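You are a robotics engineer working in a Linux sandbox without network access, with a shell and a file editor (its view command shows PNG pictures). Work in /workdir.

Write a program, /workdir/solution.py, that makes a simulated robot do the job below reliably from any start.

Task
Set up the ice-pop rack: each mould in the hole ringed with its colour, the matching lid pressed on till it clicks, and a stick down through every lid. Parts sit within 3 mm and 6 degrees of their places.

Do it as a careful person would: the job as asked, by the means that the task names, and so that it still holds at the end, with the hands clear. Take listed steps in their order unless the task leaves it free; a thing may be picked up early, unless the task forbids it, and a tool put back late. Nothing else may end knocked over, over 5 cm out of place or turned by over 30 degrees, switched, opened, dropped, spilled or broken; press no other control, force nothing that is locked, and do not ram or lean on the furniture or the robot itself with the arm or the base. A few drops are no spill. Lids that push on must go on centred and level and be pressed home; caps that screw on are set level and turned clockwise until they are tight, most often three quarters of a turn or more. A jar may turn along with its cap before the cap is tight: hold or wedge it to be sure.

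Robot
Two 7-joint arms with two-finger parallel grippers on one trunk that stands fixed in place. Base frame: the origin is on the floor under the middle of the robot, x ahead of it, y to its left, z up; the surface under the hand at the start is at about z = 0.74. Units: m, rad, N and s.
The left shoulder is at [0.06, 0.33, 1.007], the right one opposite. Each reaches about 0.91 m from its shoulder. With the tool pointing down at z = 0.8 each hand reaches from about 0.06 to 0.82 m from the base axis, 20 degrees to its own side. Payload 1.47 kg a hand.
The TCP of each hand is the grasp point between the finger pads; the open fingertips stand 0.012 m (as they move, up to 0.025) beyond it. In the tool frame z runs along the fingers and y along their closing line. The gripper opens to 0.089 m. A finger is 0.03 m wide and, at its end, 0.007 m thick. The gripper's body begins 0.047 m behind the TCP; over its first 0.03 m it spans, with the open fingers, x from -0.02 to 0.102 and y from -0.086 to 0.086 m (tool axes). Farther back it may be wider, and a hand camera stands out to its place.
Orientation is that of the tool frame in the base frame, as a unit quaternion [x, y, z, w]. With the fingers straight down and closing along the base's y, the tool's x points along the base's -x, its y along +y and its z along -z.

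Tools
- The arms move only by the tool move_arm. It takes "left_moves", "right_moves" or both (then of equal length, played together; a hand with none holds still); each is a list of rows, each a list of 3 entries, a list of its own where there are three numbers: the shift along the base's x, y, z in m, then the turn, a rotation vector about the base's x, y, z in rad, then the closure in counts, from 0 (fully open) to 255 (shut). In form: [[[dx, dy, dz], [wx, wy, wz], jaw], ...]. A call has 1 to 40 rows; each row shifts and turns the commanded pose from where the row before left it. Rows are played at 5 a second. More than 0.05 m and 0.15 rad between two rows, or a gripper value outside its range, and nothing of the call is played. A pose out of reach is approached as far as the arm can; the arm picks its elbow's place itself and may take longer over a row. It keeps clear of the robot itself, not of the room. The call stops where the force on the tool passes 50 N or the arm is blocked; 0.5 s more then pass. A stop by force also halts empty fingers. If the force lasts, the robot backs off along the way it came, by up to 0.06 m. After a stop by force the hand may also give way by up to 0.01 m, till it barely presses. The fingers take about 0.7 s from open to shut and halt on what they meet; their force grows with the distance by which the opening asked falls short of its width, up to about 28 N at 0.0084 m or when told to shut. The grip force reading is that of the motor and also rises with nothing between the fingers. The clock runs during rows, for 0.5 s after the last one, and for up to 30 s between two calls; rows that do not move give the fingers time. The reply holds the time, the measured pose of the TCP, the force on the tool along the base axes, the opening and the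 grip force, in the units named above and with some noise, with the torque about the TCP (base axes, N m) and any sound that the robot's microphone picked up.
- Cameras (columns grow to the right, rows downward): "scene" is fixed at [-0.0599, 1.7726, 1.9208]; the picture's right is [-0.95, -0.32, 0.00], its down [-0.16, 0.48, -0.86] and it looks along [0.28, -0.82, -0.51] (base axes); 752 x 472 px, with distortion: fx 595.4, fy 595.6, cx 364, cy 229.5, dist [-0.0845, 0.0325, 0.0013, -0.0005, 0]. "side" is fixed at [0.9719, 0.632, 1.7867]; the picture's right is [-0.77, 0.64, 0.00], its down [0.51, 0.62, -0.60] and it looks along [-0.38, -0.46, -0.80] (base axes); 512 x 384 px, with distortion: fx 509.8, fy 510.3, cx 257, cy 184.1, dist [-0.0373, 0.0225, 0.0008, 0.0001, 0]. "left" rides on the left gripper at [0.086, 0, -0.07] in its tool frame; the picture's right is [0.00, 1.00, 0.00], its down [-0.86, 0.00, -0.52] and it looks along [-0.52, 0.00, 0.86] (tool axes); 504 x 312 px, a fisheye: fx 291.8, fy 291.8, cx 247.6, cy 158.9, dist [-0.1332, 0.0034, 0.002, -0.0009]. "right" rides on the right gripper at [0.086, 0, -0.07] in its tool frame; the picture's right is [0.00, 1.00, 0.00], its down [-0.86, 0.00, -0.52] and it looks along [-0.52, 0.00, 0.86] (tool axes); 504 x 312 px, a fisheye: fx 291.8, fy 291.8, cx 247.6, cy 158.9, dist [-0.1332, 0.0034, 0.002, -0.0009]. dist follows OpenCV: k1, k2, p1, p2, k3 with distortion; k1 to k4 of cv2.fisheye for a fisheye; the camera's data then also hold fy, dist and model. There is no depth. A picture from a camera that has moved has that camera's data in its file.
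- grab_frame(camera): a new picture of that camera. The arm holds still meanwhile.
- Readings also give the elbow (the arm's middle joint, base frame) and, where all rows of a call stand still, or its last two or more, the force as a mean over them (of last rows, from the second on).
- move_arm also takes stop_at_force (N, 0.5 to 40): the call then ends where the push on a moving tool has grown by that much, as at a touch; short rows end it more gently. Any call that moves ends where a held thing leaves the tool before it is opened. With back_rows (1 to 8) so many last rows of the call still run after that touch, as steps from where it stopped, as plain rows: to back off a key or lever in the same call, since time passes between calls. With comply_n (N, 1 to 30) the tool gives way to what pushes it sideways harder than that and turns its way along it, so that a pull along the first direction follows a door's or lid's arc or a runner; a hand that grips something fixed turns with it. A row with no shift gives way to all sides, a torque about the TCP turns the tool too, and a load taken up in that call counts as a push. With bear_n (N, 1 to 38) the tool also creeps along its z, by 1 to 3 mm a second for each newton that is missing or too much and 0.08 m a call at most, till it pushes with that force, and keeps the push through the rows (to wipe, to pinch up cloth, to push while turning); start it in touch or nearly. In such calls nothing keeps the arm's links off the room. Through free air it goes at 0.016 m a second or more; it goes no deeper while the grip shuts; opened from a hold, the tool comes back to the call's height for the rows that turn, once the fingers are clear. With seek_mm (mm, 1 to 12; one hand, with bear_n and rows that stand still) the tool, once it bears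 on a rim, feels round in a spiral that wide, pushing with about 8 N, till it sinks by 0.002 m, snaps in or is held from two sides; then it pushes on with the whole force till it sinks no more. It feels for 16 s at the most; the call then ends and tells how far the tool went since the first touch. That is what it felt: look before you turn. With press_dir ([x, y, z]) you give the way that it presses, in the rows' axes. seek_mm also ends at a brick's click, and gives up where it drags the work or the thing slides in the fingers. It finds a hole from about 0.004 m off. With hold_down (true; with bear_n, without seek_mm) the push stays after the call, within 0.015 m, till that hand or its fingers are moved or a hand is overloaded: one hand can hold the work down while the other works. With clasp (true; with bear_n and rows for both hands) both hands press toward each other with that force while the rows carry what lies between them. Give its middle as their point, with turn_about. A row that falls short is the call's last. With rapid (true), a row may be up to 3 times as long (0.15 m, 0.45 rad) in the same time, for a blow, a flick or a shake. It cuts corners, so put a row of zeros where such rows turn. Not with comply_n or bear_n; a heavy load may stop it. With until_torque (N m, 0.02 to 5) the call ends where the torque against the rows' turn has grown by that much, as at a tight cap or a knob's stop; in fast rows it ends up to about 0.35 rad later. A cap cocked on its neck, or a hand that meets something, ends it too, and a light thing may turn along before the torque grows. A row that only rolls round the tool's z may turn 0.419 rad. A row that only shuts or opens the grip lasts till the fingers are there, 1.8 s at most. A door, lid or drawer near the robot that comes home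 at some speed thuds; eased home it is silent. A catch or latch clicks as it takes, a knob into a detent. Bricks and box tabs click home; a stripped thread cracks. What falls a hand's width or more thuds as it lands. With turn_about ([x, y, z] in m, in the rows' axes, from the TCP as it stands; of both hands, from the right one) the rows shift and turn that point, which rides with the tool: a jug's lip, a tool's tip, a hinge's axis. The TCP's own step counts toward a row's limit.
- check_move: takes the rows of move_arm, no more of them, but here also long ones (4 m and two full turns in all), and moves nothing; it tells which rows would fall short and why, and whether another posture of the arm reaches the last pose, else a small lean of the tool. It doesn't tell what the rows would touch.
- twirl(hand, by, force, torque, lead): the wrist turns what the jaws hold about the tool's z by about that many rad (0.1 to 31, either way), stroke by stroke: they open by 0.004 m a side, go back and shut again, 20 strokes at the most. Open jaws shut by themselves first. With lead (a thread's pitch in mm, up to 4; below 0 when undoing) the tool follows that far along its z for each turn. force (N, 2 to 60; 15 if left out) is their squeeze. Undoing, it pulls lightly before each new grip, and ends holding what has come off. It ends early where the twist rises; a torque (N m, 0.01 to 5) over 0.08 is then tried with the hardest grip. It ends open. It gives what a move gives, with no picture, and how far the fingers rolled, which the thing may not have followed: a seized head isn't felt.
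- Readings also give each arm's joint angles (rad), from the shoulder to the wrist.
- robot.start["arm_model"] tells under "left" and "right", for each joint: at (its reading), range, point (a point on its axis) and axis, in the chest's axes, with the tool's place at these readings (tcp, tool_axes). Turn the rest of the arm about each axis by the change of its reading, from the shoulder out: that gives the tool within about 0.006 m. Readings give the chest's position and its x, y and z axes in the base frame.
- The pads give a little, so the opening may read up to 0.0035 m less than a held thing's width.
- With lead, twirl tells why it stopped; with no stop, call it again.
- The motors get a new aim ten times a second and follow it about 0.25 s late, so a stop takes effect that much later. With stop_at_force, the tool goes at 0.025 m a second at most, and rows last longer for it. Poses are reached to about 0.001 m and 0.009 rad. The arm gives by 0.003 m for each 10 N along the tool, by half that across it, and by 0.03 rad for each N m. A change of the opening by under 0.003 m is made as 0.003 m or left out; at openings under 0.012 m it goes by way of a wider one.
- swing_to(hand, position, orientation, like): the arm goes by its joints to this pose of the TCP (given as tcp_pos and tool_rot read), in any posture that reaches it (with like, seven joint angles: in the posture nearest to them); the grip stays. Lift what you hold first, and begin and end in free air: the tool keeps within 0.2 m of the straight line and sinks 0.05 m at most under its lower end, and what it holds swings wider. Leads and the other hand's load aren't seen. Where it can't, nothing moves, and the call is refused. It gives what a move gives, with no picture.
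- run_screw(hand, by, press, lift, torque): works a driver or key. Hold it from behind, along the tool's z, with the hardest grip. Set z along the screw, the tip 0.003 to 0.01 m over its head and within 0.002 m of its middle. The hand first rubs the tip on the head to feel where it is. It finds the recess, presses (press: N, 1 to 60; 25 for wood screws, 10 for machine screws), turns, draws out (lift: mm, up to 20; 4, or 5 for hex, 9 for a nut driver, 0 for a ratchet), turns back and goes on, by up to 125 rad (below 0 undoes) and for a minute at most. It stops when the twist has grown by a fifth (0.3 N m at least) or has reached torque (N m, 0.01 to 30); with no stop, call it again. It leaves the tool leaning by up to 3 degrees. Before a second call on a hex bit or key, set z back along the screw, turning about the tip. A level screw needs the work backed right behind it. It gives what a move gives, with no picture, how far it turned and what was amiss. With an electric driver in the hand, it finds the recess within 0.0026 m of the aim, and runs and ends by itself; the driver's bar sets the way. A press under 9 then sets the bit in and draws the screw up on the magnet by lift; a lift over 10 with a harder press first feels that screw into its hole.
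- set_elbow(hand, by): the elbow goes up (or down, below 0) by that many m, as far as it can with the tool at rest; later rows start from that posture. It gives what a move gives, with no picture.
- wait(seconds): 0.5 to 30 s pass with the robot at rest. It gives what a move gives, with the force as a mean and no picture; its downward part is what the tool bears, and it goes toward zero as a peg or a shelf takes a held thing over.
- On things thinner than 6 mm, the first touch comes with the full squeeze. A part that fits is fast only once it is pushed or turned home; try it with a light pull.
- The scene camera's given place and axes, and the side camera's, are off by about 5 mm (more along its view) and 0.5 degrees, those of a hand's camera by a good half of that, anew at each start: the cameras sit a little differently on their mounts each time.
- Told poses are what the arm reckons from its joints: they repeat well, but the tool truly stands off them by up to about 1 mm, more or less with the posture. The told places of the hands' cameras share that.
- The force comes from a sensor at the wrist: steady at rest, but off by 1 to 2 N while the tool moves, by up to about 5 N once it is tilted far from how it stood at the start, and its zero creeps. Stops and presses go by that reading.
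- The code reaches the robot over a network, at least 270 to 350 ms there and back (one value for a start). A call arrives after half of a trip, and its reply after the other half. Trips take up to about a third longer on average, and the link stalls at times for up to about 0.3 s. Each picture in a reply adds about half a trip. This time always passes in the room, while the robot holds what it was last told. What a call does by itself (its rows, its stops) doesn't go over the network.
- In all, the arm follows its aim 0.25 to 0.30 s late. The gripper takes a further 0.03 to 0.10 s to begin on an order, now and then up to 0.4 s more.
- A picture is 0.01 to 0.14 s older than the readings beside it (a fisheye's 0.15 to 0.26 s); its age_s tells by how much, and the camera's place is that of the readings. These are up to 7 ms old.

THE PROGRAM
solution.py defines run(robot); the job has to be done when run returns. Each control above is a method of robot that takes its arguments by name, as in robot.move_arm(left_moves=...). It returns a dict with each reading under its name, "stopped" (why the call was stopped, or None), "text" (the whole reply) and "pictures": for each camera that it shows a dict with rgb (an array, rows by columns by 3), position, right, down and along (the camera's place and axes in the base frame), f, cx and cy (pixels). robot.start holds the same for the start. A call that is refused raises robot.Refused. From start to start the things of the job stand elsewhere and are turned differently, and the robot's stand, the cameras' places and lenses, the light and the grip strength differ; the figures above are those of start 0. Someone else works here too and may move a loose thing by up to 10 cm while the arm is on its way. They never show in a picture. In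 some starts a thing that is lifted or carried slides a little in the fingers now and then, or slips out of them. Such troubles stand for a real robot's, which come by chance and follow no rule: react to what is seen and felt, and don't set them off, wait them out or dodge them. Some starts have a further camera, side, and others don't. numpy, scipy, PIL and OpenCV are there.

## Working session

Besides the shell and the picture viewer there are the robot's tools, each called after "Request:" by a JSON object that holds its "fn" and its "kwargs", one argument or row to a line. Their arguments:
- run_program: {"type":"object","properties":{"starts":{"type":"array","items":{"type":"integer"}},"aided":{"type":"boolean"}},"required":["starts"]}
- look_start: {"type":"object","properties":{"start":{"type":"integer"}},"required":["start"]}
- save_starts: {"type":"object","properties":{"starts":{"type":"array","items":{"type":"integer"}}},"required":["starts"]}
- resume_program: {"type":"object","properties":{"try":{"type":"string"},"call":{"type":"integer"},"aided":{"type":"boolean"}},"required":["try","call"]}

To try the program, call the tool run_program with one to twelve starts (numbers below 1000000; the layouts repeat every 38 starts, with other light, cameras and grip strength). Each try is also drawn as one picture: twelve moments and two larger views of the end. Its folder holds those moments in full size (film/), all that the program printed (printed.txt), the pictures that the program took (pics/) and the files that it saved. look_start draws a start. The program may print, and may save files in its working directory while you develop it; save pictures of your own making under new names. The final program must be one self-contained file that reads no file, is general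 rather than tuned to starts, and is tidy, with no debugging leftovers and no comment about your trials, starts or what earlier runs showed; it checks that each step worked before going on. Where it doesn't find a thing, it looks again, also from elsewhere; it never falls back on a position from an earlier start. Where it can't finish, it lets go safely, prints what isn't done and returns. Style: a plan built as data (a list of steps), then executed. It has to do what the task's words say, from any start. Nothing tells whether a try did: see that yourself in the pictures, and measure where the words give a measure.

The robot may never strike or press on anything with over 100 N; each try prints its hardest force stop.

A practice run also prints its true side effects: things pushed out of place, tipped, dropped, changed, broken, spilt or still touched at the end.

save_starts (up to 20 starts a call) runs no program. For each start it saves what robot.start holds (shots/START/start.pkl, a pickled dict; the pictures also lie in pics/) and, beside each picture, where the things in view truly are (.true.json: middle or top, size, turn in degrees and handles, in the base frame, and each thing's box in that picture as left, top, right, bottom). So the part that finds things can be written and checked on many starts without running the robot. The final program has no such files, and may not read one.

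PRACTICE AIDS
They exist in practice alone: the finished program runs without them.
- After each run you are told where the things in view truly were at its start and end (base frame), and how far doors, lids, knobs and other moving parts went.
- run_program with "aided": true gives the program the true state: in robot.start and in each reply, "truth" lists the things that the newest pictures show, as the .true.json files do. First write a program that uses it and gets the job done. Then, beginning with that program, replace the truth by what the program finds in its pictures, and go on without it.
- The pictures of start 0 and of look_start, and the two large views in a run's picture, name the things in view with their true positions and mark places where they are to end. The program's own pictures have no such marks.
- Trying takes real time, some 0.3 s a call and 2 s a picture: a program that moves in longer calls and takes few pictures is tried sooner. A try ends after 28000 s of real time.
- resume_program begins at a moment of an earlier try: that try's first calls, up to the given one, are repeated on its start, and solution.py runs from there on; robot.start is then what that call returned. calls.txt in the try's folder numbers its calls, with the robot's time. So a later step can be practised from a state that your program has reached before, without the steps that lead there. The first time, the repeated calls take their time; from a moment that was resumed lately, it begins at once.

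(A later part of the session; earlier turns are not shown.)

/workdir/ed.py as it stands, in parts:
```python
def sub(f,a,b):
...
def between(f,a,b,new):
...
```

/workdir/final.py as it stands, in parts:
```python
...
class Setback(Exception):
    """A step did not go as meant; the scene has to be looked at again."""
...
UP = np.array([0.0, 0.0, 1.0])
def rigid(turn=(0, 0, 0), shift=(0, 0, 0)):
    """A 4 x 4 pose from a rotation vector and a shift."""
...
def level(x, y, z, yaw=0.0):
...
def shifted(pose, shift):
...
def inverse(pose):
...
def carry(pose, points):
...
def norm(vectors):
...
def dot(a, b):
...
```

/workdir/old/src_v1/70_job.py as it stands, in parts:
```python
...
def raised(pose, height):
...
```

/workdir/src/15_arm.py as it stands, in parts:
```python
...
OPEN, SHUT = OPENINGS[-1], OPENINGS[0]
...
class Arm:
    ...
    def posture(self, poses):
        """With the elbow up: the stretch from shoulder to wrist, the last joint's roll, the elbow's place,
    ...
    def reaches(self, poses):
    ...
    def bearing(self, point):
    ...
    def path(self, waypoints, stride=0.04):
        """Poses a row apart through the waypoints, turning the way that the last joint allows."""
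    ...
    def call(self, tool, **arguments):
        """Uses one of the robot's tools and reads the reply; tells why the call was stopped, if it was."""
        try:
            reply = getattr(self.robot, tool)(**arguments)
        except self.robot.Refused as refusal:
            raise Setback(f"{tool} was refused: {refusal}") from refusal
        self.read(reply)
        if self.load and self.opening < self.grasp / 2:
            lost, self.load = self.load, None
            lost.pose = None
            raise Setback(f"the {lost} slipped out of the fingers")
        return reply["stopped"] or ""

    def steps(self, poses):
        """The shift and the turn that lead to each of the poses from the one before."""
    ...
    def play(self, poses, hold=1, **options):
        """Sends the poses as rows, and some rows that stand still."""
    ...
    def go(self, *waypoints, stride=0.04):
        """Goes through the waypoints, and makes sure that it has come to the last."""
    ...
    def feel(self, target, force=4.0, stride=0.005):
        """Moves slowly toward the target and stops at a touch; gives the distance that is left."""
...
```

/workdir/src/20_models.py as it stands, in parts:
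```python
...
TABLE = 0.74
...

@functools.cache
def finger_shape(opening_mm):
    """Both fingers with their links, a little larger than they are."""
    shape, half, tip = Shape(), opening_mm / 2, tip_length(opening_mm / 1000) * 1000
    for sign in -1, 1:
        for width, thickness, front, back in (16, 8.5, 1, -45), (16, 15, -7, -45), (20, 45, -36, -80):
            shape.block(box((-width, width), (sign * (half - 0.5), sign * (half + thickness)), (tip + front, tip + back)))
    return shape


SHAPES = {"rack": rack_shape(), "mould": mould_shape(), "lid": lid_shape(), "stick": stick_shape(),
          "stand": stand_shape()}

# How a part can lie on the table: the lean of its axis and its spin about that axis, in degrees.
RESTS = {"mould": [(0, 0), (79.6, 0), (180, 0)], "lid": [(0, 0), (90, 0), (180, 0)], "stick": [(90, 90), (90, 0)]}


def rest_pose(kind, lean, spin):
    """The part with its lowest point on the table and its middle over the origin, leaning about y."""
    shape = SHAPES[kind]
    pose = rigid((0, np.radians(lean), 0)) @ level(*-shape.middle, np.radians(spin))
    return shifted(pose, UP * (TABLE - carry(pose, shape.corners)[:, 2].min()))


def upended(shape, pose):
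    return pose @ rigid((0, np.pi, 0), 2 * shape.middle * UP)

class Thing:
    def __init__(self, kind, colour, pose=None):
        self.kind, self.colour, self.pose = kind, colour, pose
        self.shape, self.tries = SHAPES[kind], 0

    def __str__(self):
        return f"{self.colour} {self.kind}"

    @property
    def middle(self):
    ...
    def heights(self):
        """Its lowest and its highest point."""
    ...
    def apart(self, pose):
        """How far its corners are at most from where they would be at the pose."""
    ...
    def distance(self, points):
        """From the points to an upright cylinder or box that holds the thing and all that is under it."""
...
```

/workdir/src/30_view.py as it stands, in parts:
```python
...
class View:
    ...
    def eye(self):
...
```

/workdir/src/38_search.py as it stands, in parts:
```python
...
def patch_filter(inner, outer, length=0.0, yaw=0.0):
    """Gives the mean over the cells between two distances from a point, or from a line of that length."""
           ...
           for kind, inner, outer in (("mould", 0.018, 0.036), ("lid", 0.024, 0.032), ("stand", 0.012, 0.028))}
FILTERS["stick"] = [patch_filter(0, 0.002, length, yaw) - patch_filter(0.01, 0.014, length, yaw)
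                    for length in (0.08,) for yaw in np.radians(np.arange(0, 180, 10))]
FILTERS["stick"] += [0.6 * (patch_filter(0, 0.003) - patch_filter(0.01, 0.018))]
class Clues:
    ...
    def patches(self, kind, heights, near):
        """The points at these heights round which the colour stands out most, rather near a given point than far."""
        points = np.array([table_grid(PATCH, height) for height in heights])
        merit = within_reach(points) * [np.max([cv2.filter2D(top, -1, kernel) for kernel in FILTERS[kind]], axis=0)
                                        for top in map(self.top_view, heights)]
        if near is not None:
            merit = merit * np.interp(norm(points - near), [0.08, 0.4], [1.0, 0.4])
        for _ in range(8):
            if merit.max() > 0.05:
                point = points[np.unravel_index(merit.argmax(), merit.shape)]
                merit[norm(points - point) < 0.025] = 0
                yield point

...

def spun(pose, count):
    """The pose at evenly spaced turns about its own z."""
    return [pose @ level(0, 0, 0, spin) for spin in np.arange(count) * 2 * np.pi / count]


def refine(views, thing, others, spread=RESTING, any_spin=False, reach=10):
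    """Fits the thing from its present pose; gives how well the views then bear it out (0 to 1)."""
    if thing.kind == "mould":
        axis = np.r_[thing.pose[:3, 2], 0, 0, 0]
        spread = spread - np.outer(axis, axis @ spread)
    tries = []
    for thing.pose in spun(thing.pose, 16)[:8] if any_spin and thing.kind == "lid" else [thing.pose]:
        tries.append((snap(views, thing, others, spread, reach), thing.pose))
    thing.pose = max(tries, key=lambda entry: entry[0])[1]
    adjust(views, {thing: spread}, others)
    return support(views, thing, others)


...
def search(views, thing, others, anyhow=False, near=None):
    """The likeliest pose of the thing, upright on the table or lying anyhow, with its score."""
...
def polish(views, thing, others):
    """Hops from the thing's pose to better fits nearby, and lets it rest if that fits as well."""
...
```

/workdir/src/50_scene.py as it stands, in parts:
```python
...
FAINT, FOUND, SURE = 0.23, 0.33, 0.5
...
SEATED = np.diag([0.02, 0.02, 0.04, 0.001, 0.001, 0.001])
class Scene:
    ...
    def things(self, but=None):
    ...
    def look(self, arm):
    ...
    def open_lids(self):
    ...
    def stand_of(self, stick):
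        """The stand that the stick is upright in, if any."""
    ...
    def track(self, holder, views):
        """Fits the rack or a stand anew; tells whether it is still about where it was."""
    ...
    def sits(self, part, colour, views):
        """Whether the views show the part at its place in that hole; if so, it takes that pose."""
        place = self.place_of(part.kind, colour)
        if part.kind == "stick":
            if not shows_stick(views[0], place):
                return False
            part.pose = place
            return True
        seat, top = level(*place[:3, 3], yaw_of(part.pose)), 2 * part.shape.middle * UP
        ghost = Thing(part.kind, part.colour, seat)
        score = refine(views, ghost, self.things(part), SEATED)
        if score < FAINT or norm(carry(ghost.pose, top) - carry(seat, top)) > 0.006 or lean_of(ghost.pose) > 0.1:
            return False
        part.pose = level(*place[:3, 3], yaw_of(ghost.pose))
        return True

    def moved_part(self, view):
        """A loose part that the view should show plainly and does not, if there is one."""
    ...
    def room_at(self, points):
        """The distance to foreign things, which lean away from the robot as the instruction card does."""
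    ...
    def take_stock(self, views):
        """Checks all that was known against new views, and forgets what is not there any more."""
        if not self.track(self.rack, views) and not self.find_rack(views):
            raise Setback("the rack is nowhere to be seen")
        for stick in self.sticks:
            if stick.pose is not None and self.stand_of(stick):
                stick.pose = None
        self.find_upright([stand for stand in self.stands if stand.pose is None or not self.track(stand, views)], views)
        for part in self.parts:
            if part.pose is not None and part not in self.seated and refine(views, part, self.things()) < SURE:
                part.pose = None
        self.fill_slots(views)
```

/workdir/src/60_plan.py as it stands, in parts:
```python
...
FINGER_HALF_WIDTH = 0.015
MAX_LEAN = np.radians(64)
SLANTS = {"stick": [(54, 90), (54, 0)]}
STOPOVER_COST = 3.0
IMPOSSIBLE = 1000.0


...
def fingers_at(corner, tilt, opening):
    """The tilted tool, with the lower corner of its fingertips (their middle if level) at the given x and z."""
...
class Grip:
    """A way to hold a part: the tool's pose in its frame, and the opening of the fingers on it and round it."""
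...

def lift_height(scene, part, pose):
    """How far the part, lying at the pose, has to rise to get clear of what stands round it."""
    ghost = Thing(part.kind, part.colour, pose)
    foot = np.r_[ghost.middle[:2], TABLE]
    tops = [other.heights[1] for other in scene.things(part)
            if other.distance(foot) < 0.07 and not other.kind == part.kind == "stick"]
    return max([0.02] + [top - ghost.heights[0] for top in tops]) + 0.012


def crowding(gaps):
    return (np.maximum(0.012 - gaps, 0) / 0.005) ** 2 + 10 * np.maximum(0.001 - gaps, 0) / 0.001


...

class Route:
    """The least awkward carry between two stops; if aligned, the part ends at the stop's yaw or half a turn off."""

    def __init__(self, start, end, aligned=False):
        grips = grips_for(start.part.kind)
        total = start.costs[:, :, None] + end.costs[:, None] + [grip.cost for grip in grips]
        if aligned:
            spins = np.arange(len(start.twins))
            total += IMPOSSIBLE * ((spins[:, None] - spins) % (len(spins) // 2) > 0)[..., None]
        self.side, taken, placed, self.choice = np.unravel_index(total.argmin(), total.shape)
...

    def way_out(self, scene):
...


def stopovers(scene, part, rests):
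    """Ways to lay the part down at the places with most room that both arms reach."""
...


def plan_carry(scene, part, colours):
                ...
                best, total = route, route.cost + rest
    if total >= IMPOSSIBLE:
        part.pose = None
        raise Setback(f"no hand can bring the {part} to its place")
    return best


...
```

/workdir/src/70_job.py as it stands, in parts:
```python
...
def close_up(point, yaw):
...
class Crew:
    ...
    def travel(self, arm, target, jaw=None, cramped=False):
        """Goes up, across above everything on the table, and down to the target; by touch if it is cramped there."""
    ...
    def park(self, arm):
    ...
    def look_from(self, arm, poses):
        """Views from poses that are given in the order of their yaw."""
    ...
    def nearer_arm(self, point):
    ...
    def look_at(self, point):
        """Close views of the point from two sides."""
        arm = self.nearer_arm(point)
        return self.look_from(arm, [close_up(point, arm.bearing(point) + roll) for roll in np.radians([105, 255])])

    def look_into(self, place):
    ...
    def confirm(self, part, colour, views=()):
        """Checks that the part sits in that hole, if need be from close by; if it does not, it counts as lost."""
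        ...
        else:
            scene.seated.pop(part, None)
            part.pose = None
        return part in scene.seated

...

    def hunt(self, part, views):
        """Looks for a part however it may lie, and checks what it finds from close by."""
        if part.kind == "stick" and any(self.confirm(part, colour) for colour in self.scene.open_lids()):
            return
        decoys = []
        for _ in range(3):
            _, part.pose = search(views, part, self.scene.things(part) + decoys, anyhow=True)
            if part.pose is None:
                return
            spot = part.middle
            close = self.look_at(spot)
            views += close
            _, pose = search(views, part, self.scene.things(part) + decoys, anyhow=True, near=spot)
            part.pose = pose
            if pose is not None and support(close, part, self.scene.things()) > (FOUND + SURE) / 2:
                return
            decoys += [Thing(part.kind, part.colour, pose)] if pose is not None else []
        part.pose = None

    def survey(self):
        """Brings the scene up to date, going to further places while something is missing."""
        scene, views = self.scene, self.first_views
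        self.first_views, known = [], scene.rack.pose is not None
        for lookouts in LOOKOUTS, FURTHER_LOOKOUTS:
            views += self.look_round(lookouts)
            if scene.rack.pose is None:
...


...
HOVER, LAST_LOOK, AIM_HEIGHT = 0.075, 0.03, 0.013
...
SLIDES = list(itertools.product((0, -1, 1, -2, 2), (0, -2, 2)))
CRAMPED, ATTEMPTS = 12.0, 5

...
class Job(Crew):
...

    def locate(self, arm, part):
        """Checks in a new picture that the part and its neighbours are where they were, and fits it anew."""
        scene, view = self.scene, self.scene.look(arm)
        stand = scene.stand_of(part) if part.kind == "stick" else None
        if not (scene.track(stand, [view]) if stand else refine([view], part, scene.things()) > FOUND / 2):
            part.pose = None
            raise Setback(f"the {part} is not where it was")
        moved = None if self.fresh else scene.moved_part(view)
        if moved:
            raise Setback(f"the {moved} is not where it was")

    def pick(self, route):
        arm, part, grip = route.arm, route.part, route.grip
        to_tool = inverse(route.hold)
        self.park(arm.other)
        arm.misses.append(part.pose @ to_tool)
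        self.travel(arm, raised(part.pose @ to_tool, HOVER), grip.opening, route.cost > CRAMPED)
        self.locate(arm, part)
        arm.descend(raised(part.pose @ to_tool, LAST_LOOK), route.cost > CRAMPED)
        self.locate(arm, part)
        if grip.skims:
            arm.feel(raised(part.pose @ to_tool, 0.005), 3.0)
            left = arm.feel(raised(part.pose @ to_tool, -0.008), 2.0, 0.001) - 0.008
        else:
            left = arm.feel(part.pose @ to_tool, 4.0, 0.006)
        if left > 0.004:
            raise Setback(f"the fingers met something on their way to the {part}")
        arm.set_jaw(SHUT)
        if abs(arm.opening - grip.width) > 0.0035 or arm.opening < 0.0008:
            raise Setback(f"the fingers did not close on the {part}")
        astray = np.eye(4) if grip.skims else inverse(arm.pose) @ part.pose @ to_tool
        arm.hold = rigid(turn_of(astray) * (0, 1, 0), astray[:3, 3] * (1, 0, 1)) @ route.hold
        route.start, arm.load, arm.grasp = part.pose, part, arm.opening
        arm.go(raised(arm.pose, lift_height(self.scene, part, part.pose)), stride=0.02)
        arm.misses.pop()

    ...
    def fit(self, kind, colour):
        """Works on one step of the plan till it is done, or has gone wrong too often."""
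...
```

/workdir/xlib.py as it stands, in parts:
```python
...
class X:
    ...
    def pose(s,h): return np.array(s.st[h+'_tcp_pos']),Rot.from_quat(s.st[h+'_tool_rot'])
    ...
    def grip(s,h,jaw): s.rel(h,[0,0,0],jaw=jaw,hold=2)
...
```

```bash
cd /workdir; cat devtail.py; cat x_collect.py; cat x_close.py; cat lib.py; cat ed.py; cat sum.sh; cat t22.py; cat t24.py; cat t19.py; cat t9.py
```

```text
# ================================================================= development only
import pickle, time, traceback, sys
np.set_printoptions(suppress=True, linewidth=200, precision=1)
LOG = []
def log(*a): LOG.append(' '.join(str(x) for x in a))
class Proxy:
    def __init__(s, robot):
        s.r, s.start, s.Refused, s.rec, s.n, s.truth, s.t = robot, robot.start, robot.Refused, [], 0, robot.start.get('truth'), 0
    def __getattr__(s, name):
        def call(**kw):
            s.n += 1
            try: r = getattr(s.r, name)(**kw)
            except s.Refused as e:
                log(f'  #{s.n} {name} REFUSED {e}'); s.rec.append((name, kw, str(e))); raise
            c = dict(r)
            if c.get('pictures'): c['pictures'] = {k: {a: b for a, b in v.items() if a != 'rgb'} for k, v in c['pictures'].items()}
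            s.rec.append((name, kw, c))
            if name == 'grab_frame': s.truth = r.get('truth') or s.truth; log(f'  #{s.n} look {kw["camera"]} pic{sum(x[0]=="grab_frame" for x in s.rec)}')
            elif name == 'check_move': log(f'  #{s.n} check', r['text'][:200])
            else:
                h = kw.get('hand') or ('left' if 'left_moves' in kw else 'right'); s.t = r['t']
                o = {k: v for k, v in kw.items() if not k.endswith('moves') and k not in ('hand', 'press_dir')}
                log(f"  #{s.n} t{r['t']} {name[:4]} {h[0]} n{len(kw.get(h+'_moves', []))} {o or ''} p{np.array(r[h+'_tcp_pos'])*1000} F{r[h+'_force']} w{r[h+'_gripper_width']*1000:.1f} q7 {np.degrees(r[h+'_joint angles'][6]):.0f} el{r[h+'_elbow'][2]:.2f}",
                    'STOP ' + r['stopped'] if r['stopped'] else '', 'HEARD ' + str(r['heard']) if 'heard' in r else '',
                    [l[:160] for l in r['text'].split('\n') if not l.startswith(('left', 'right', 'chest', 't:', 'truth', 'stopped', 'heard'))] or '')
            return r
        return call
def versus(thing):
    T = [t for t in (PROXY.truth or []) if t['name'].endswith(thing.kind) and (thing.kind in ('stick', 'rack') or t['name'].startswith(thing.colour))]
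    if not T or thing.pose is None: return ''
    t = min(T, key=lambda t: norm(thing.middle - t['centre']))
    return f"| err {(thing.middle - t['centre'])*1000} yaw {np.degrees(wrap(yaw_of(thing.pose) - np.radians(t['yaw']), np.pi)):.1f} truetilt {t['tilt']}"
def where(thing):
    return 'nowhere' if thing.pose is None else f"{thing.middle*1000} yaw {np.degrees(yaw_of(thing.pose)):.1f} lean {np.degrees(lean_of(thing.pose)):.1f}"
DEPTH = [0]
def hook(owner, name, before=None, after=None, quiet=False):
    inner = owner[name] if isinstance(owner, dict) else getattr(owner, name, None)
    if inner is None: return
    def outer(*a, **k):
        memo = before(*a, **k) if before and not DEPTH[0] else None
        DEPTH[0] += quiet
        try: r = inner(*a, **k)
        finally: DEPTH[0] -= quiet
        if after and not DEPTH[0]: after(r, memo, *a, **k)
        return r
    owner.__setitem__(name, outer) if isinstance(owner, dict) else setattr(owner, name, outer)
def _refined(r, memo, views, thing, others, *a, **k):
    log(f'    refine {thing} {r:.2f} (e {edge_support(views, thing, others):.2f}) {where(thing)} moved {(thing.middle-memo)*1000}', versus(thing))
    if 'SHOW' in globals(): SHOW(views, thing, others)
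hook(globals(), 'refine', lambda views, thing, *a, **k: thing.middle, _refined)
def _searched(r, memo, views, thing, *a, **k):
    keep, thing.pose = thing.pose, r[1]; log(f'    search {thing} {r[0]:.2f} {where(thing)}', versus(thing)); thing.pose = keep
hook(globals(), 'search', None, _searched, True)
hook(Scene, 'track', lambda s, holder, views: holder.middle, lambda r, m, s, holder, views: log(f'    track {holder} {r} e {edge_support(views, holder, s.things()):.2f} moved {(holder.middle-m)*1000}', versus(holder)))
def _route(route):
    a, b = route.start @ inverse(route.hold), route.goal @ inverse(route.hold)
    L = lambda t: '%+.0f' % (np.degrees(np.arccos(-t[2, 2].clip(-1, 1))) * (1 if t[2, 0] < 0 else -1))
    return f"by {route.arm.side} lean {L(a)}>{L(b)} w {route.grip.width}{' skim' if route.grip.skims else ''} cost {route.cost:.1f} to {route.colour or 'table @%.0f' % np.degrees(lean_of(route.goal))}"
hook(Job, 'pick', lambda s, route: log(f'PICK {route.part} {where(route.part)} {_route(route)}'))
hook(Job, 'put', lambda s, route: log(f'PUT {route.part}'))
hook(Job, 'set_down', lambda s, route, pose: log(f'SETDOWN {route.part}'))
hook(Job, 'check_load', lambda s, arm, views: arm.load.pose, lambda r, m, s, arm, views: log(f'    load {arm.load} slid {norm(carry(arm.load.pose, arm.load.shape.corners) - carry(m, arm.load.shape.corners)).max()*1000:.1f} {where(arm.load)}', versus(arm.load)))
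hook(Crew, 'survey', lambda s: log('SURVEY'), lambda r, m, s: log('SURVEYED missing', [str(p) for p in s.scene.parts if p.pose is None], 'seated', len(s.scene.seated), 'cpu %.0f' % time.process_time()))
hook(Crew, 'post_watch', lambda s, arm: log('WATCH'))
hook(Crew, 'hunt', lambda s, part, views: log(f'HUNT {part}'))
SETBACKS, MAX_SETBACKS = [0], 7
def _setback(s, *a):
    log('!! SETBACK', *a); SETBACKS[0] += 1
    if SETBACKS[0] > MAX_SETBACKS: raise RuntimeError('dev: too many setbacks')
Setback.__init__ = _setback
_run, _print = run, print
def print(*a): log('PRINT', *a); _print(*a)
def run(robot):
    global PROXY
    PROXY = Proxy(robot); t0 = time.process_time()
    try: _run(PROXY)
    except Exception: log(traceback.format_exc()); _print(traceback.format_exc()[-400:])
    finally:
        log('cpu', time.process_time() - t0)
        if 'REPLAY' not in globals():
            open('log.txt', 'w').write('\n'.join(LOG) + '\n')
            pickle.dump((robot.start, PROXY.rec), open('rec.pkl', 'wb'))
STATES = {}
def _state(s, kind, colour):
    sc = s.scene; things = [sc.rack, *sc.stands, *sc.parts]
    STATES[(kind, colour) if (kind, colour) not in STATES else (kind, colour, PROXY.n)] = dict(n=PROXY.n, poses=[None if t.pose is None else t.pose.copy() for t in things], room=sc.room.astype(np.float32),
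        seated=[(things.index(p), c) for p, c in sc.seated.items()], arms=[(a.mount, a.gains, a.parked, a.jaw) for a in sc.arms], model=PROXY.start['arm_model'])
    if 'REPLAY' not in globals(): pickle.dump(STATES, open('states.pkl', 'wb'))
hook(Job, 'fit', _state)
hook(globals(), 'shows_stick', None, lambda r, m, view, place: log('    shows_stick', r))
hook(Crew, 'look_into', lambda s, place: log('LOOKINTO'))
# ---- forced drops and resuming
DROP = [None]
_getattr = Proxy.__getattr__
def _dropping(s, name):
    call = _getattr(s, name)
    if name != 'move_arm': return call
    def move(**kw):
        key = 'left_moves' if 'left_moves' in kw else 'right_moves'
        rows = kw[key]
        if DROP[0] is None or len(rows) < 8 or rows[0][2] < 250: return call(**kw)
        k, DROP[0] = max(2, int(DROP[0] * (len(rows) - 2))), None
        counts = int(np.interp(s.rec[-1][2].get(key[:-5] + 'gripper_width', 0.05) + 0.02, OPENINGS, JAW_COUNTS))
        log('FORCED DROP at row', k, 'of', len(rows))
        call(**{key: rows[:k - 1] + [[a, b, counts] for a, b, _ in rows[k - 1:k + 2]]})
        r = dict(call(**{key: [[[0, 0, 0], [0, 0, 0], 255]] * 5})); r['stopped'] = 'the held thing left the tool'
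        return r
    return move
Proxy.__getattr__ = _dropping
def resumed(robot, name, key):
    import glob
    for f in sorted(glob.glob(f"/workdir/runs/*_{name.split('_')[1]}/rec.pkl")):
        st = pickle.load(open(f, 'rb'))[0]
        if 'arm_model' in st and 'left' in st['pictures'] and 'right' in st['pictures']: break
    S = pickle.load(open(f'/workdir/runs/{name}/states.pkl', 'rb'))[key]
    robot.start = st; job = Job(robot); sc = job.scene; job.first_views = []
    things = [sc.rack, *sc.stands, *sc.parts]
    for t, p in zip(things, S['poses']): t.pose = p
    sc.seated = {things[i]: c for i, c in S['seated']}; sc.room = S['room']
    last = robot.wait(seconds=0.5)
    for a, (m, g, p, j) in zip(sc.arms, S['arms']): a.mount, a.gains, a.parked, a.jaw = m, g, p, j; a.read(last); a.heard = ''
    _state(job, 'start', 'start')
    return job
MAX_SETBACKS = 99
def _run(robot):
    job = resumed(robot, FROM, (KIND, 'green')); sc = job.scene; random = np.random.default_rng(SEED)
    for colour in HOLES:
        try:
            route = job.next_route(KIND, colour); job.pick(route)
            DROP[0] = random.uniform(0.45, 1.0)
            job.travel(route.arm, raised(route.goal @ inverse(route.arm.hold), ENTRY[KIND] + AIM_HEIGHT))
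        except Setback as why: pass
    _state(job, 'dropped', 'all')
    job.look_round(LOOKOUTS); job.look_round(FURTHER_LOOKOUTS); job.stand_down()
MAX_SETBACKS = 99
def _run(robot):
    job = resumed(robot, FROM, ('dropped', 'all')); sc = job.scene
    for arm in sc.arms: arm.parked = True; arm.jaw = OPEN
    for point in SEED:
        point = np.array(point); arm = job.nearer_arm(point)
        job.look_from(arm, [close_up(point, arm.bearing(point) + roll) for roll in np.radians([70, 180, 290])])
import os; os.environ['OMP_NUM_THREADS']='1'; os.environ['OPENBLAS_NUM_THREADS']='1'
import glob,pickle,time,sys
for _f in sorted(glob.glob('/workdir/src/[0-8]*.py')): exec(compile(open(_f).read(),_f,'exec'))
np.set_printoptions(suppress=True,linewidth=200,precision=2)
from truth import things as true_things
class FakeRobot: pass
def load_survey(s,run='007'):
    d=pickle.load(open(f'/workdir/runs/{run}_start{s}/survey.pkl','rb'))
    r=FakeRobot(); r.start=dict(d['start']); r.start['pictures']={v['side']:v['pic'] for v in d['views'][:2]}
    arms={h:Arm(r,h) for h in('left','right')}; arms['left'].other=arms['right']; arms['right'].other=arms['left']; views=[]; T={}
    for v in d['views']:
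        a=arms[v['side']]; a.pose=v['pose']; a.opening=v['opening']; a.fingers=finger_shape(round(a.opening*1000)); a.other.pose=level(0,0,5); views.append(View(v['pic'],a)); views[-1].rgb=v['pic']['rgb']
        for t in v['truth'] or []: T[(t['name'],tuple(t['centre']))]=t
    return r,arms,views,list(T.values())
def mont(ims,cols,out):
    H=max(i.shape[0] for i in ims); W=max(i.shape[1] for i in ims); rows=(len(ims)+cols-1)//cols
    M=np.zeros((rows*H,cols*W,3),np.uint8)
    for k,i in enumerate(ims): M[k//cols*H:k//cols*H+i.shape[0],k%cols*W:k%cols*W+i.shape[1]]=i
    cv2.imwrite(out,M[:,:,::-1])
def overlay(v,things,s=1,box=None):
    im=cv2.resize(v.rgb,None,fx=s,fy=s,interpolation=cv2.INTER_CUBIC)
    for t in things:
        e=Edges(v,t,things,2)
        for u in (e.pixels+0.5)*s-0.5: cv2.circle(im,tuple(np.round(u*16).astype(int)),8+4*s,(0,255,255),-1,cv2.LINE_AA,4)
    return im if box is None else im[box[1]*s:box[3]*s,box[0]*s:box[2]*s]
def load_scene(s):
    r,arms,views,T=load_survey(s); sc=Scene(r)
    for v in views: v.arm=sc.arms[v.arm.side=='right']
    return sc,views,T

from PIL import Image
def load_run(run):
    """start, list of calls with pictures put back."""
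    st,rec=pickle.load(open(f'/workdir/runs/{run}/rec.pkl','rb'))
    files=[f for f in sorted(glob.glob(f'/workdir/runs/{run}/pics/*.png'),key=lambda f:int(os.path.basename(f).split('_')[0])) if not os.path.basename(f).startswith('000')]
    byn={}
    for f in files: byn.setdefault(int(os.path.basename(f).split('_')[0]),[]).append(f)
    grabs=[(kw,r) for n,kw,r in rec if n=='grab_frame']
    files=files[len(files)-len(grabs):]
    for f in sorted(glob.glob(f"/workdir/runs/*_{run.split('_')[1]}/rec.pkl")):
        if 'arm_model' in st and 'left' in st['pictures'] and 'right' in st['pictures']: break
        st=pickle.load(open(f,'rb'))[0]
    for (kw,r),f in zip(grabs,files): r['pictures'][kw['camera']]['rgb']=np.array(Image.open(f).convert('RGB')); r['file']=f
    return st,rec
def run_views(run):
    """A scene at the start, and every picture of the run as a view (numbered from 1, as in the log)."""
    st,rec=load_run(run); r=FakeRobot(); r.start=st; sc=Scene(r); arms={a.side:a for a in sc.arms}
    first=[View(st['pictures'][a.side],a) for a in sc.arms]; views=[None]
    for v,a in zip(first,sc.arms): v.rgb=st['pictures'][a.side]['rgb']
    for n,kw,rep in rec:
        if isinstance(rep,str) or n=='check_move': continue
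        if n=='grab_frame':
            p=rep['pictures'][kw['camera']]; v=View(p,arms[kw['camera']]); v.rgb=p['rgb']; v.truth=rep.get('truth'); views.append(v)
        else:
            for a in sc.arms: a.read(rep)
    return sc,first,views
def show(t): return f"{t} {(t.middle*1000).round(1)} lean {np.degrees(lean_of(t.pose)):.1f} axis {t.pose[:3,2]}"
def saved_scene(s):
    r,arms,views,T=load_survey(s); sc=Scene(r)
    poses,sc.room,mounts=pickle.load(open(f'/workdir/v/sceneB{s}.pkl','rb'))
    old=pickle.load(open(f'/workdir/v/scene{s}.pkl','rb'))[0]
    for t,p,o in zip([sc.rack,*sc.stands,*sc.parts],poses.values(),old): t.pose=p if p is not None else o
    return sc
def tell(r):
    a,b=r.start@inverse(r.hold),r.goal@inverse(r.hold)
    L=lambda t:'%+.0f'%(np.degrees(np.arccos(-t[2,2].clip(-1,1)))*(1 if t[2,0]<0 else -1))
    return f"{r.arm.side[0]}{L(a)}>{L(b)}{'s' if r.grip.skims else ''}{'' if r.colour else '@%.0f'%np.degrees(lean_of(r.goal))}:{r.cost:.0f}"
def state(run,key,sc):
    S=pickle.load(open(f'/workdir/runs/{run}/states.pkl','rb'))[key]
    things=[sc.rack,*sc.stands,*sc.parts]
    for t,p in zip(things,S['poses']): t.pose=p
    sc.seated={things[i]:c for i,c in S['seated']}; sc.room=S['room']
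    for a,(m,g,p,j) in zip(sc.arms,S['arms']): a.mount=m
def sub(f,a,b):
    f='/workdir/src/'+f if not f.startswith('/') else f
    s=open(f).read(); assert s.count(a)==1,(f,a,s.count(a)); open(f,'w').write(s.replace(a,b))
def between(f,a,b,new):
    f='/workdir/src/'+f
    s=open(f).read(); i=s.index(a); j=s.index(b,i) if b else len(s); open(f,'w').write(s[:i]+new+s[j:])
#!/bin/bash
# short account of runs
for d in "$@"; do echo "== $d $(grep -c . runs/$d/log.txt) lines, $(tail -1 runs/$d/log.txt)"; grep -n -E "^(HUNT|!!|SETDOWN|SURVEYED|Traceback)|REFUSED|seek_mm|bear_n': 3|cost ([6-9]|[1-9][0-9]+)\.|slid ([3-9]|[1-9][0-9])\." runs/$d/log.txt | cut -c1-${W:-150} | head -${N:-25}; done
from lib import *
# offline: find dropped parts from the eight lookout views
def truths(views):
    T={}
    for v in views:
        for t in v.truth or []: T[(t['name'],tuple(np.round(t['centre'],2)))]=t
    return list(T.values())
def err(part,T):
    c=[t for t in T if t['name'].endswith(part.kind) and (part.kind=='stick' or t['name'].startswith(part.colour))]
    if not c: return ''
    t=min(c,key=lambda t:norm(part.middle-t['centre'])); return f"err {((part.middle-t['centre'])*1000).round(1)} truetilt {t['tilt']}"
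def dataset(name):
    run,*r=name.split(':'); sc,first,views=run_views(run)
    if not r: state(run,('dropped','all'),sc); return sc,views[-16:-8],views
    lo=int(r[0]); V=views[lo:lo+8]
    if os.path.exists(f'runs/{run}/states.pkl'): state(run,('stick','white'),sc)
    else: sc.first_sight(first+views[1:9])
    for c in HOLES:
        for k,d in (('mould',sc.moulds),('lid',sc.lids)):
            if d[c] not in sc.seated: d[c].pose=sc.place_of(k,c); sc.seated[d[c]]=c
    T=truths(V)
    for s in sc.sticks: s.pose=None; sc.seated.pop(s,None)
    for s,c in zip(sc.sticks,HOLES):
        if any('stick' in t['name'] and norm(sc.place_of('stick',c)[:3,3]+0.057*UP-t['centre'])<0.004 for t in T): s.pose=sc.place_of('stick',c); sc.seated[s]=c
    sc.take_stock(V)
    return sc,V,views
if __name__=='__main__':
  for name in sys.argv[1:]:
    sc,V,views=dataset(name); T=truths(V); print(name)
    for part in sc.parts:
        if part.pose is None:
            t=time.time(); s,part.pose=search(V,part,sc.things(part),anyhow=True)
            print('  %.2f'%s, *( (show(part),'x %.2f'%part.pose[2,0],err(part,T)) if part.pose is not None else (part,)),'%.0fs'%(time.time()-t))
    pickle.dump([p.pose for p in sc.parts],open(f'v/found_{name}.pkl','wb'))
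from t22 import *
CASES=[('016_start7','023_start7',0,'stick','wood',(0.525,-0.185,0.81)),('016_start7','023_start7',1,'stick','wood',(0.46,-0.117,0.8)),('016_start7','023_start7',2,'stick','wood',(0.609,-0.198,0.74)),
('018_start7','024_start7',0,'lid','red',(0.42,-0.044,0.82)),('018_start7','024_start7',1,'lid','white',(0.44,-0.13,0.82)),
('019_start7','025_start7',0,'mould','yellow',(0.473,-0.1,0.82)),('019_start7','025_start7',1,'mould','red',(0.544,-0.261,0.765)),('019_start7','025_start7',2,'mould','white',(0.283,-0.469,0.76))]
def case(i):
    a,b,k,kind,colour,P=CASES[i]
    sc,V,_=dataset(a); s2,_,views=run_views(b); C=views[1+3*k:4+3*k]
    for v in C: v.arm=sc.arms[v.arm.side=='right']
    part=next(p for p in sc.parts if p.pose is None and p.kind==kind and p.colour==colour)
    for p,pose in zip(sc.parts,pickle.load(open(f'v/found_{a}.pkl','rb'))):
        if p.pose is None and p is not part and pose is not None and p.colour in ('green','orange','purple'): p.pose=pose
    if kind=='stick':
        for s,t in zip(sc.sticks[1:],[t for t in truths(V) if 'stick' in t['name'] and t['tilt']>80 and norm(np.subtract(t['centre'],P))>0.02]):
            s.pose=level(*t['centre'][:2],t['centre'][2]-0.741,np.radians(t['yaw']+90))@rest_pose('stick',90,90)
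    return sc,V,C,part,np.array(P)
if __name__=='__main__':
  for i in map(int,sys.argv[1:]):
    sc,V,C,part,P=case(i); T=truths(V+C)
    for label,W,near in (('far',V,P+(0.05,0,0)),('all',V+C,P+0.01),('close',C,P+0.01)):
        t=time.time(); s,part.pose=search(W,part,sc.things(part),anyhow=True,near=near)
        def say(l): print(i,l,'%.2f'%s, *( (show(part),'x %.2f'%part.pose[2,0],'close %.2f'%support(C,part,sc.things()),err(part,T)) if part.pose is not None else (part,)),'%.0fs'%(time.time()-t))
        say(label)
        if part.pose is not None and label!='far': s,part.pose=polish(C,part,sc.things(part)); say('   polished')
from lib import *
import re
def cases(run):
    n=None
    for l in open(f'runs/{run}/log.txt'):
        m=re.search(r'look \w+ pic(\d+)',l)
        if m: n=int(m[1]); fresh=True; continue
        m=re.match(r'    refine (\w+) lid \S+ \(e \S+\) \[\s*(\S+)\s+(\S+)\s+(\S+)\s*\] yaw (\S+) lean (\S+)',l)
        if m and fresh:
            yield n,m[1],np.array([float(m[i]) for i in (2,3,4)])/1000,np.radians(float(m[5]))
        if not l.startswith('    track grey'): fresh=False
def spin_merits(views,lid,others):
    out=[]
    for p in spun(lid.pose,36)[:18]:
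        g=Thing('lid',lid.colour,p); out.append(bridge_contrast(views,g,others))
    return np.array(out)
if __name__=='__main__':
  for run in sys.argv[1:]:
    sc,first,views=run_views(run)
    S=pickle.load(open(f'runs/{run}/states.pkl','rb')) if os.path.exists(f'runs/{run}/states.pkl') else None
    if S: 
        for a,(m,g,p,j) in zip(sc.arms,next(iter(S.values()))['arms']): a.mount=m
    for n,c,mid,yaw in cases(run):
        v=views[n]; lid=Thing('lid',c,level(*mid[:2],mid[2]-0.0095,yaw)); p0=lid.pose
        if norm(v.eye-mid)>0.3: continue
        refine([v],lid,[],SEATED*(1,1,0.3,2,2,2)); p0=lid.pose
        ms=[]
        for p in spun(p0,16)[:8]:
            lid.pose=p; m=snap([v],lid,[],RESTING); ms.append((m,np.degrees(wrap(yaw_of(lid.pose)-yaw,np.pi))))
        best=max(ms); rival=max([m for m in ms if abs(wrap(m[1]-best[1],180))>20])
        print(run,n,c,'z%.0f'%(mid[2]*1000),'d%.0f'%(norm(v.eye-mid)*1000),'best %.3f @%.0f rival %.3f @%.0f'%(*best,*rival),'<<<' if abs(best[1])>10 or best[0]-rival[0]<0.03 else '')
from lib import *
rng=np.random.default_rng(1)
def do(sc,part,colours):
    out=[]
    for leg in range(5):
        try: r=plan_carry(sc,part,colours)
        except Setback as e: return ','.join(out)+'FAIL'
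        out.append(tell(r)); part.pose=r.goal
        if r.colour:
            sc.seated[part]=r.colour
            if part.kind=='stick': part.pose=sc.place_of('stick',r.colour)
            break
    return ','.join(out)
def drop(sc,part,lean):
    while True:
        p=np.r_[rng.uniform(.33,.75),rng.uniform(-.4,.4),TABLE]
        part.pose=level(*p[:2],0,rng.uniform(0,6.3))@rest_pose(part.kind,np.radians(lean))
        c=carry(part.pose,np.vstack([part.shape.corners,part.shape.points]))
        if min(o.distance(c).min() for o in sc.things(part))>0.002 and sc.room_at(c).min()>0: return
for s in map(int,sys.argv[2:]):
    sc=saved_scene(s); t0=time.time(); out=[]
    for kind in 'mould','lid','stick':
        for i,c in enumerate(HOLES):
            if sc.has(kind,c): continue
            cols=[c]
            if kind=='stick':
                open_=[o for o in HOLES if not sc.has('stick',o)]
                part=choose_stick(sc,[k for k in sc.sticks if k not in sc.seated],open_,c)
            else: part=(sc.moulds if kind=='mould' else sc.lids)[c]
            if sys.argv[1]=='drop' and i%2:
                drop(sc,part,dict(mould=[79.6,79.6,180][i//2],lid=180,stick=90)[kind])
                out.append(kind[0].upper()+' '+do(sc,part,cols))
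            else:
                x=do(sc,part,cols)
                if sys.argv[1]!='drop': out.append(x)
    print(s,round(time.time()-t0),' | '.join(out),flush=True)
```

```bash
cd /workdir; cp -r src old/src_$(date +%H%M); cat > e.py <<'EOF'
from ed import *
# losing things
sub('15_arm.py','''            lost, self.load = self.load, None
            lost.pose = None
''','''            lost, self.load = self.load, None
            lost.lose()
''')
sub('20_models.py','''        self.shape, self.tries = SHAPES[kind], 0

    def __str__(self):
        return f"{self.colour} {self.kind}"
''','''        self.shape, self.tries, self.lost_at = SHAPES[kind], 0, None

    def __str__(self):
        return f"{self.colour} {self.kind}"

    def lose(self):
        """Forgets the pose, but not whereabouts to look first."""
        if self.pose is not None:
            self.lost_at, self.pose = self.middle, None
''')
sub('38_search.py','np.interp(norm(points - near), [0.08, 0.4], [1.0, 0.4])','np.interp(norm((points - near)[..., :2]), [0.08, 0.4], [1.0, 0.4])')
sub('38_search.py','''    tries = []
    for thing.pose in spun(thing.pose, 16)[:8] if any_spin and thing.kind == "lid" else [thing.pose]:
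''','''    tries, spins = [], np.arange(-4, 4) * np.pi / 8 if any_spin and thing.kind == "lid" else [0.0]
    for thing.pose in [thing.pose @ level(0, 0, 0, spin) for spin in spins]:
''')
sub('38_search.py','''patch_filter(0, 0.002, length, yaw) - patch_filter(0.01, 0.014, length, yaw)
                    for length in (0.08,) for yaw''','''patch_filter(0, 0.002, 0.08, yaw) - patch_filter(0.01, 0.014, 0.08, yaw)
                    for yaw''')
between('38_search.py','def spun(','def refine(','')
sub('50_scene.py','''        score = refine(views, ghost, self.things(part), SEATED)
''','''        close = norm(views[0].eye - ghost.middle) < 0.28
        score = refine(views, ghost, self.things(part), SEATED, any_spin=close)
''')
sub('50_scene.py','''            if part.pose is not None and part not in self.seated and refine(views, part, self.things()) < SURE:
                part.pose = None
''','''            if part.pose is not None and part not in self.seated and refine(views, part, self.things()) < SURE:
                part.lose()
''')
# planner
between('60_plan.py','@functools.cache\ndef grips_for','def lift_height','''@functools.cache
def grips_for(kind):
    """Grips from either end, with the fingers tilted against the part's axis in steps."""
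    upright, crosswise, grips = np.eye(4), level(0, 0, 0, np.pi / 2), []
    from_below = upended(SHAPES[kind], upright)
    for tilt in np.radians(np.arange(-90, 91, 9)):
        past_axis = np.interp(abs(tilt), np.radians([11, 27, 45, 63, 72]), [-0.015, -0.006, -0.001, 0.006, 0.009])
        if kind == "mould":
            grips += [Grip(upright, (past_axis, 0.056), tilt, 0.0466, 0.008),
                      Grip(from_below, (past_axis - 0.004 * np.sin(abs(tilt)), 0.052), tilt, 0.038, 0.01)]
        elif kind == "lid":
            grips += [Grip(upright, (past_axis, 0.002), tilt, 0.0535, 0.007),
                      Grip(from_below, (past_axis, 0.006), tilt, 0.0535, 0.007)]
        else:
            for frame, width, depth, cost in (upright, 0.002, 0.004, 0.0), (crosswise, 0.01, 0.0008, 1.0):
                grips += [Grip(frame, (past_axis, 0.092), tilt, width, (0.02 - width) / 2, cost)]
                for place in np.arange(0.105, 0.06, -0.01) if abs(tilt) > 0.7 else ():
                    corner = (depth, place) - 2 * FINGER_HALF_WIDTH * np.array([np.cos(tilt), np.sin(abs(tilt))])
                    grips += [Grip(frame, corner, tilt, width, (0.017 - width) / 2, cost + 3.0, skims=True)]
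    if kind == "mould":
        end_to_end = rigid((np.pi / 2, 0, 0), SHAPES[kind].middle)
        grips += [Grip(end_to_end, (0, -0.005), 0.0, 0.074, 0.007, 8.0)]
    return grips


''')
between('60_plan.py','def crowding','class Route','''def clearances(scene, part, points):
    """The distances from sets of points to each of the things round the part, and to anything foreign."""
    near = [other for other in scene.things(part) if other.distance(points.mean((0, 1))) < 0.32]
    return np.array([scene.room_at(points) - 0.004] + [other.distance(points) for other in near]).min(-1)


def awkwardness(scene, arm, part, tools, openings, lift):
    """For each pose of the tool at the part, how cramped the hand and how strained the arm would be."""
    fingers, bodies = (np.array([points(opening) for opening in openings]) for points in (finger_points, body_points))
    lowest = np.einsum("sgj,gpj->sgp", tools[..., 2, :3], fingers).min(-1) + tools[..., 2, 3]
    able = (tools[..., 2, 2] < -np.cos(MAX_LEAN)) & (abs(tools[..., 2, 1]) < 0.2) & (lowest > TABLE - 0.001)
    able[able] = arm.reaches(tools[able]) & arm.reaches(raised(tools[able], lift))
    costs = np.full(able.shape, IMPOSSIBLE)
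    if not able.any():
        return costs
    tools, hands = tools[able], np.concatenate([fingers, bodies], axis=1)[np.nonzero(able)[1]]
    points = np.einsum("nij,npj->npi", tools[:, :3, :3], hands) + tools[:, None, :3, 3]
    gaps = np.vstack([clearances(scene, part, points), points[:, fingers.shape[1]:, 2].min(1) - TABLE])
    crowding = (np.maximum(0.012 - gaps, 0) / 0.005) ** 2 + 10 * np.maximum(0.001 - gaps, 0) / 0.001
    stretch, roll = arm.posture(tools)[:2]
    off_centre, lean, camera_low = abs(roll - np.pi), np.arccos(-tools[:, 2, 2].clip(-1, 1)), tools[:, 2, 0] < 0
    misses = sum((norm(tools[:, :3, 3] - miss[:3, 3]) < 0.02) & (dot(tools[:, :3, :3], miss[:3, :3]).sum(-1) > 2.9)
                 for miss in arm.misses)
    costs[able] = (crowding.sum(0) + (lean / 0.64) ** 2 * (1 + camera_low) + 3.0 * misses
                   + (np.maximum(off_centre - 1.9, 0) / 0.5) ** 2 + 0.1 * off_centre
                   + (np.maximum(stretch - 0.62, 0) / 0.015) ** 2)
    return costs


def spun(pose, count):
    """The pose at evenly spaced turns about its own z."""
    return [pose @ level(0, 0, 0, spin) for spin in np.arange(count) * 2 * np.pi / count]


class Stop:
    """A pose of a part, with how awkward it is there for each arm, spin of the part and grip."""

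    def __init__(self, scene, part, pose, spin=0.0, colour=None, cost=0.0):
        self.part, self.pose, self.colour, self.arms = part, pose, colour, scene.arms
        if part.kind == "stick":
            self.twins = np.array(spun(pose, 2) + spun(upended(part.shape, pose), 2))
        else:
            self.twins = np.array(spun(pose @ level(0, 0, 0, spin), 24))
        grips, lift = grips_for(part.kind), lift_height(scene, part, pose)
        tools, openings = self.twins[:, None] @ np.array([grip.tool for grip in grips]), [g.opening for g in grips]
        self.costs = cost + np.array([awkwardness(scene, arm, part, tools, openings, lift) for arm in scene.arms])


''')
sub('60_plan.py','''def stopovers(''','''class Drag:
    """The least awkward way to draw a stick that lies on the table into the open, under the shut fingertips."""

    def __init__(self, scene, stick):
        self.part, self.cost = stick, IMPOSSIBLE
        shifts = np.array([carry(level(0, 0, 0, yaw), (length, 0, 0))
                           for yaw in np.radians(np.arange(0, 360, 15)) for length in (0.04, 0.07, 0.1, 0.13)])
        body = carry(stick.pose, stick.shape.points)
        room = np.array([clearances(scene, stick, body + share * shifts[:, None]).min(0)
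                         for share in np.linspace(0, 1, 9)])
        merit = np.minimum(room[-1], 0.065) - 0.1 * norm(shifts) - (room.min(0) < np.minimum(room[0], 0.005) - 0.001)
        if merit.max() < max(room[0, 0], 0.025):
            return
        self.shift = shifts[merit.argmax()]
        spots = [level(*carry(stick.pose, along * UP)[:2], stick.heights[1]) for along in np.linspace(0.007, 0.107, 5)]
        tips = [fingers_at((0, 0), tilt, SHUT) for tilt in (0.0, -0.25, 0.25, -0.5, 0.5)]
        tools = np.array([turned for spot in spots for turned in spun(spot, 24)])[:, None] @ np.array(tips)
        for arm in scene.arms:
            costs = 40 * norm(tools[..., :2, 3] - stick.middle[:2]) + np.max([
                awkwardness(scene, arm, stick, shifted(tools, share * self.shift), [SHUT] * len(tips), 0.08)
                for share in (0, 0.5, 1)], axis=0)
            if costs.min() < self.cost:
                self.cost, self.arm, self.tool = costs.min(), arm, tools.reshape(-1, 4, 4)[costs.argmin()]


def stopovers(''')
sub('60_plan.py','''    if total >= IMPOSSIBLE:
        part.pose = None
''','''    if total > CRAMPED and part.kind == "stick" and part.heights[1] < TABLE + 0.015:
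        drag = Drag(scene, part)
        if drag.cost + CRAMPED < min(best.cost, IMPOSSIBLE):
            return drag
    if total >= IMPOSSIBLE:
        part.lose()
''')
sub('60_plan.py','''STOPOVER_COST = 3.0
IMPOSSIBLE = 1000.0
''','''STOPOVER_COST, CRAMPED, IMPOSSIBLE = 3.0, 12.0, 1000.0
''')
sub('70_job.py','CRAMPED, ATTEMPTS = 12.0, 5','ATTEMPTS = 5')
sub('70_job.py','''        """Close views of the point from two sides."""
        arm = self.nearer_arm(point)
        return self.look_from(arm, [close_up(point, arm.bearing(point) + roll) for roll in np.radians([105, 255])])
''','''        """Close views of the point from three sides."""
        arm = self.nearer_arm(point)
        return self.look_from(arm, [close_up(point, arm.bearing(point) + roll) for roll in np.radians([70, 180, 290])])
''')
sub('70_job.py','''            scene.seated.pop(part, None)
            part.pose = None
''','''            scene.seated.pop(part, None)
            part.lose()
''')
between('70_job.py','    def hunt(','    def survey(','''    def hunt(self, part, views):
        """Looks for a part however it may lie, and checks what it finds from close by."""
        scene, decoys, fits, visits = self.scene, [], [(FOUND, None)], []
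        if part.kind == "stick" and any(self.confirm(part, colour) for colour in scene.open_lids()):
            return
        others = scene.things(part)
        for _ in range(6):
            _, part.pose = search(views, part, others + decoys, anyhow=True, near=part.lost_at)
            spot = part.lost_at if part.pose is None else part.middle
            if spot is None:
                break
            close = [view for place, seen in visits if norm((place - spot)[:2]) < 0.05 for view in seen]
            if not close:
                visits.append((spot, self.look_at(spot)))
                views += visits[-1][1]
                continue
            if part.pose is None:
                break
            fits.append(polish(close, part, others))
            decoys.append(Thing(part.kind, part.colour, fits[-1][1]))
            if fits[-1][0] > SURE + 0.1:
                break
        part.pose = max(fits, key=lambda fit: fit[0])[1]

''')
between('70_job.py','    def locate(','    def pick(','''    def locate(self, arm, part):
        """Checks in a new picture that the part and its neighbours are where they were, and fits it anew."""
        scene, view, expected = self.scene, self.scene.look(arm), part.pose
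        stand = scene.stand_of(part) if part.kind == "stick" else None
        if not (scene.track(stand, [view]) if stand else refine([view], part, scene.things(), any_spin=True) > FOUND / 2):
            part.lose()
            raise Setback(f"the {part} is not where it was")
        if part.apart(expected) > 0.015:
            raise Setback(f"the {part} lies otherwise than it seemed")
        moved = None if self.fresh else scene.moved_part(view)
        if moved:
            raise Setback(f"the {moved} is not where it was")

    def drag(self, plan):
        """Draws a lying stick away from what hems it in, and looks where it has got to."""
        arm, stick = plan.arm, plan.part
        to_tool = inverse(stick.pose) @ plan.tool
        self.park(arm.other)
        arm.misses.append(plan.tool)
        self.travel(arm, raised(plan.tool, HOVER), SHUT, plan.cost > CRAMPED)
        self.locate(arm, stick)
        arm.feel(raised(stick.pose @ to_tool, 0.006), 3.0)
        arm.feel(raised(stick.pose @ to_tool, -0.006), 3.0, 0.002)
        arm.play(arm.path([shifted(arm.pose, plan.shift)], 0.005), bear_n=5, press_dir=[0, 0, -1])
        arm.go(raised(arm.pose, HOVER), stride=0.025)
        stick.pose = shifted(stick.pose, plan.shift)
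        stick.lose()
        self.hunt(stick, [])

''')
sub('70_job.py','''        astray = np.eye(4) if grip.skims else inverse(arm.pose) @ part.pose @ to_tool
''','''        astray = np.eye(4) if grip.skims and left > -0.005 else inverse(arm.pose) @ part.pose @ to_tool
''')
sub('70_job.py','''        arm.go(raised(arm.pose, lift_height(self.scene, part, part.pose)), stride=0.02)
''','''        axis = part.pose[:3, 2]
        way = axis / axis[2] if part.kind != "lid" and abs(axis[2]) > 0.8 else UP
        arm.go(shifted(arm.pose, way * lift_height(self.scene, part, part.pose)), stride=0.02)
''')
EOF
python e.py; ./build.sh; grep -n "self.route" src/70_job.py
```

```text
1840 final.py
181:        self.route, self.fresh, self.silent_lids = None, False, []
356:        route, self.route = self.route, None
374:                self.route = route = self.next_route(kind, colour)
382:                self.route, self.fresh = None, False
386:                if self.route:
387:                    self.route.part.tries += 1
```

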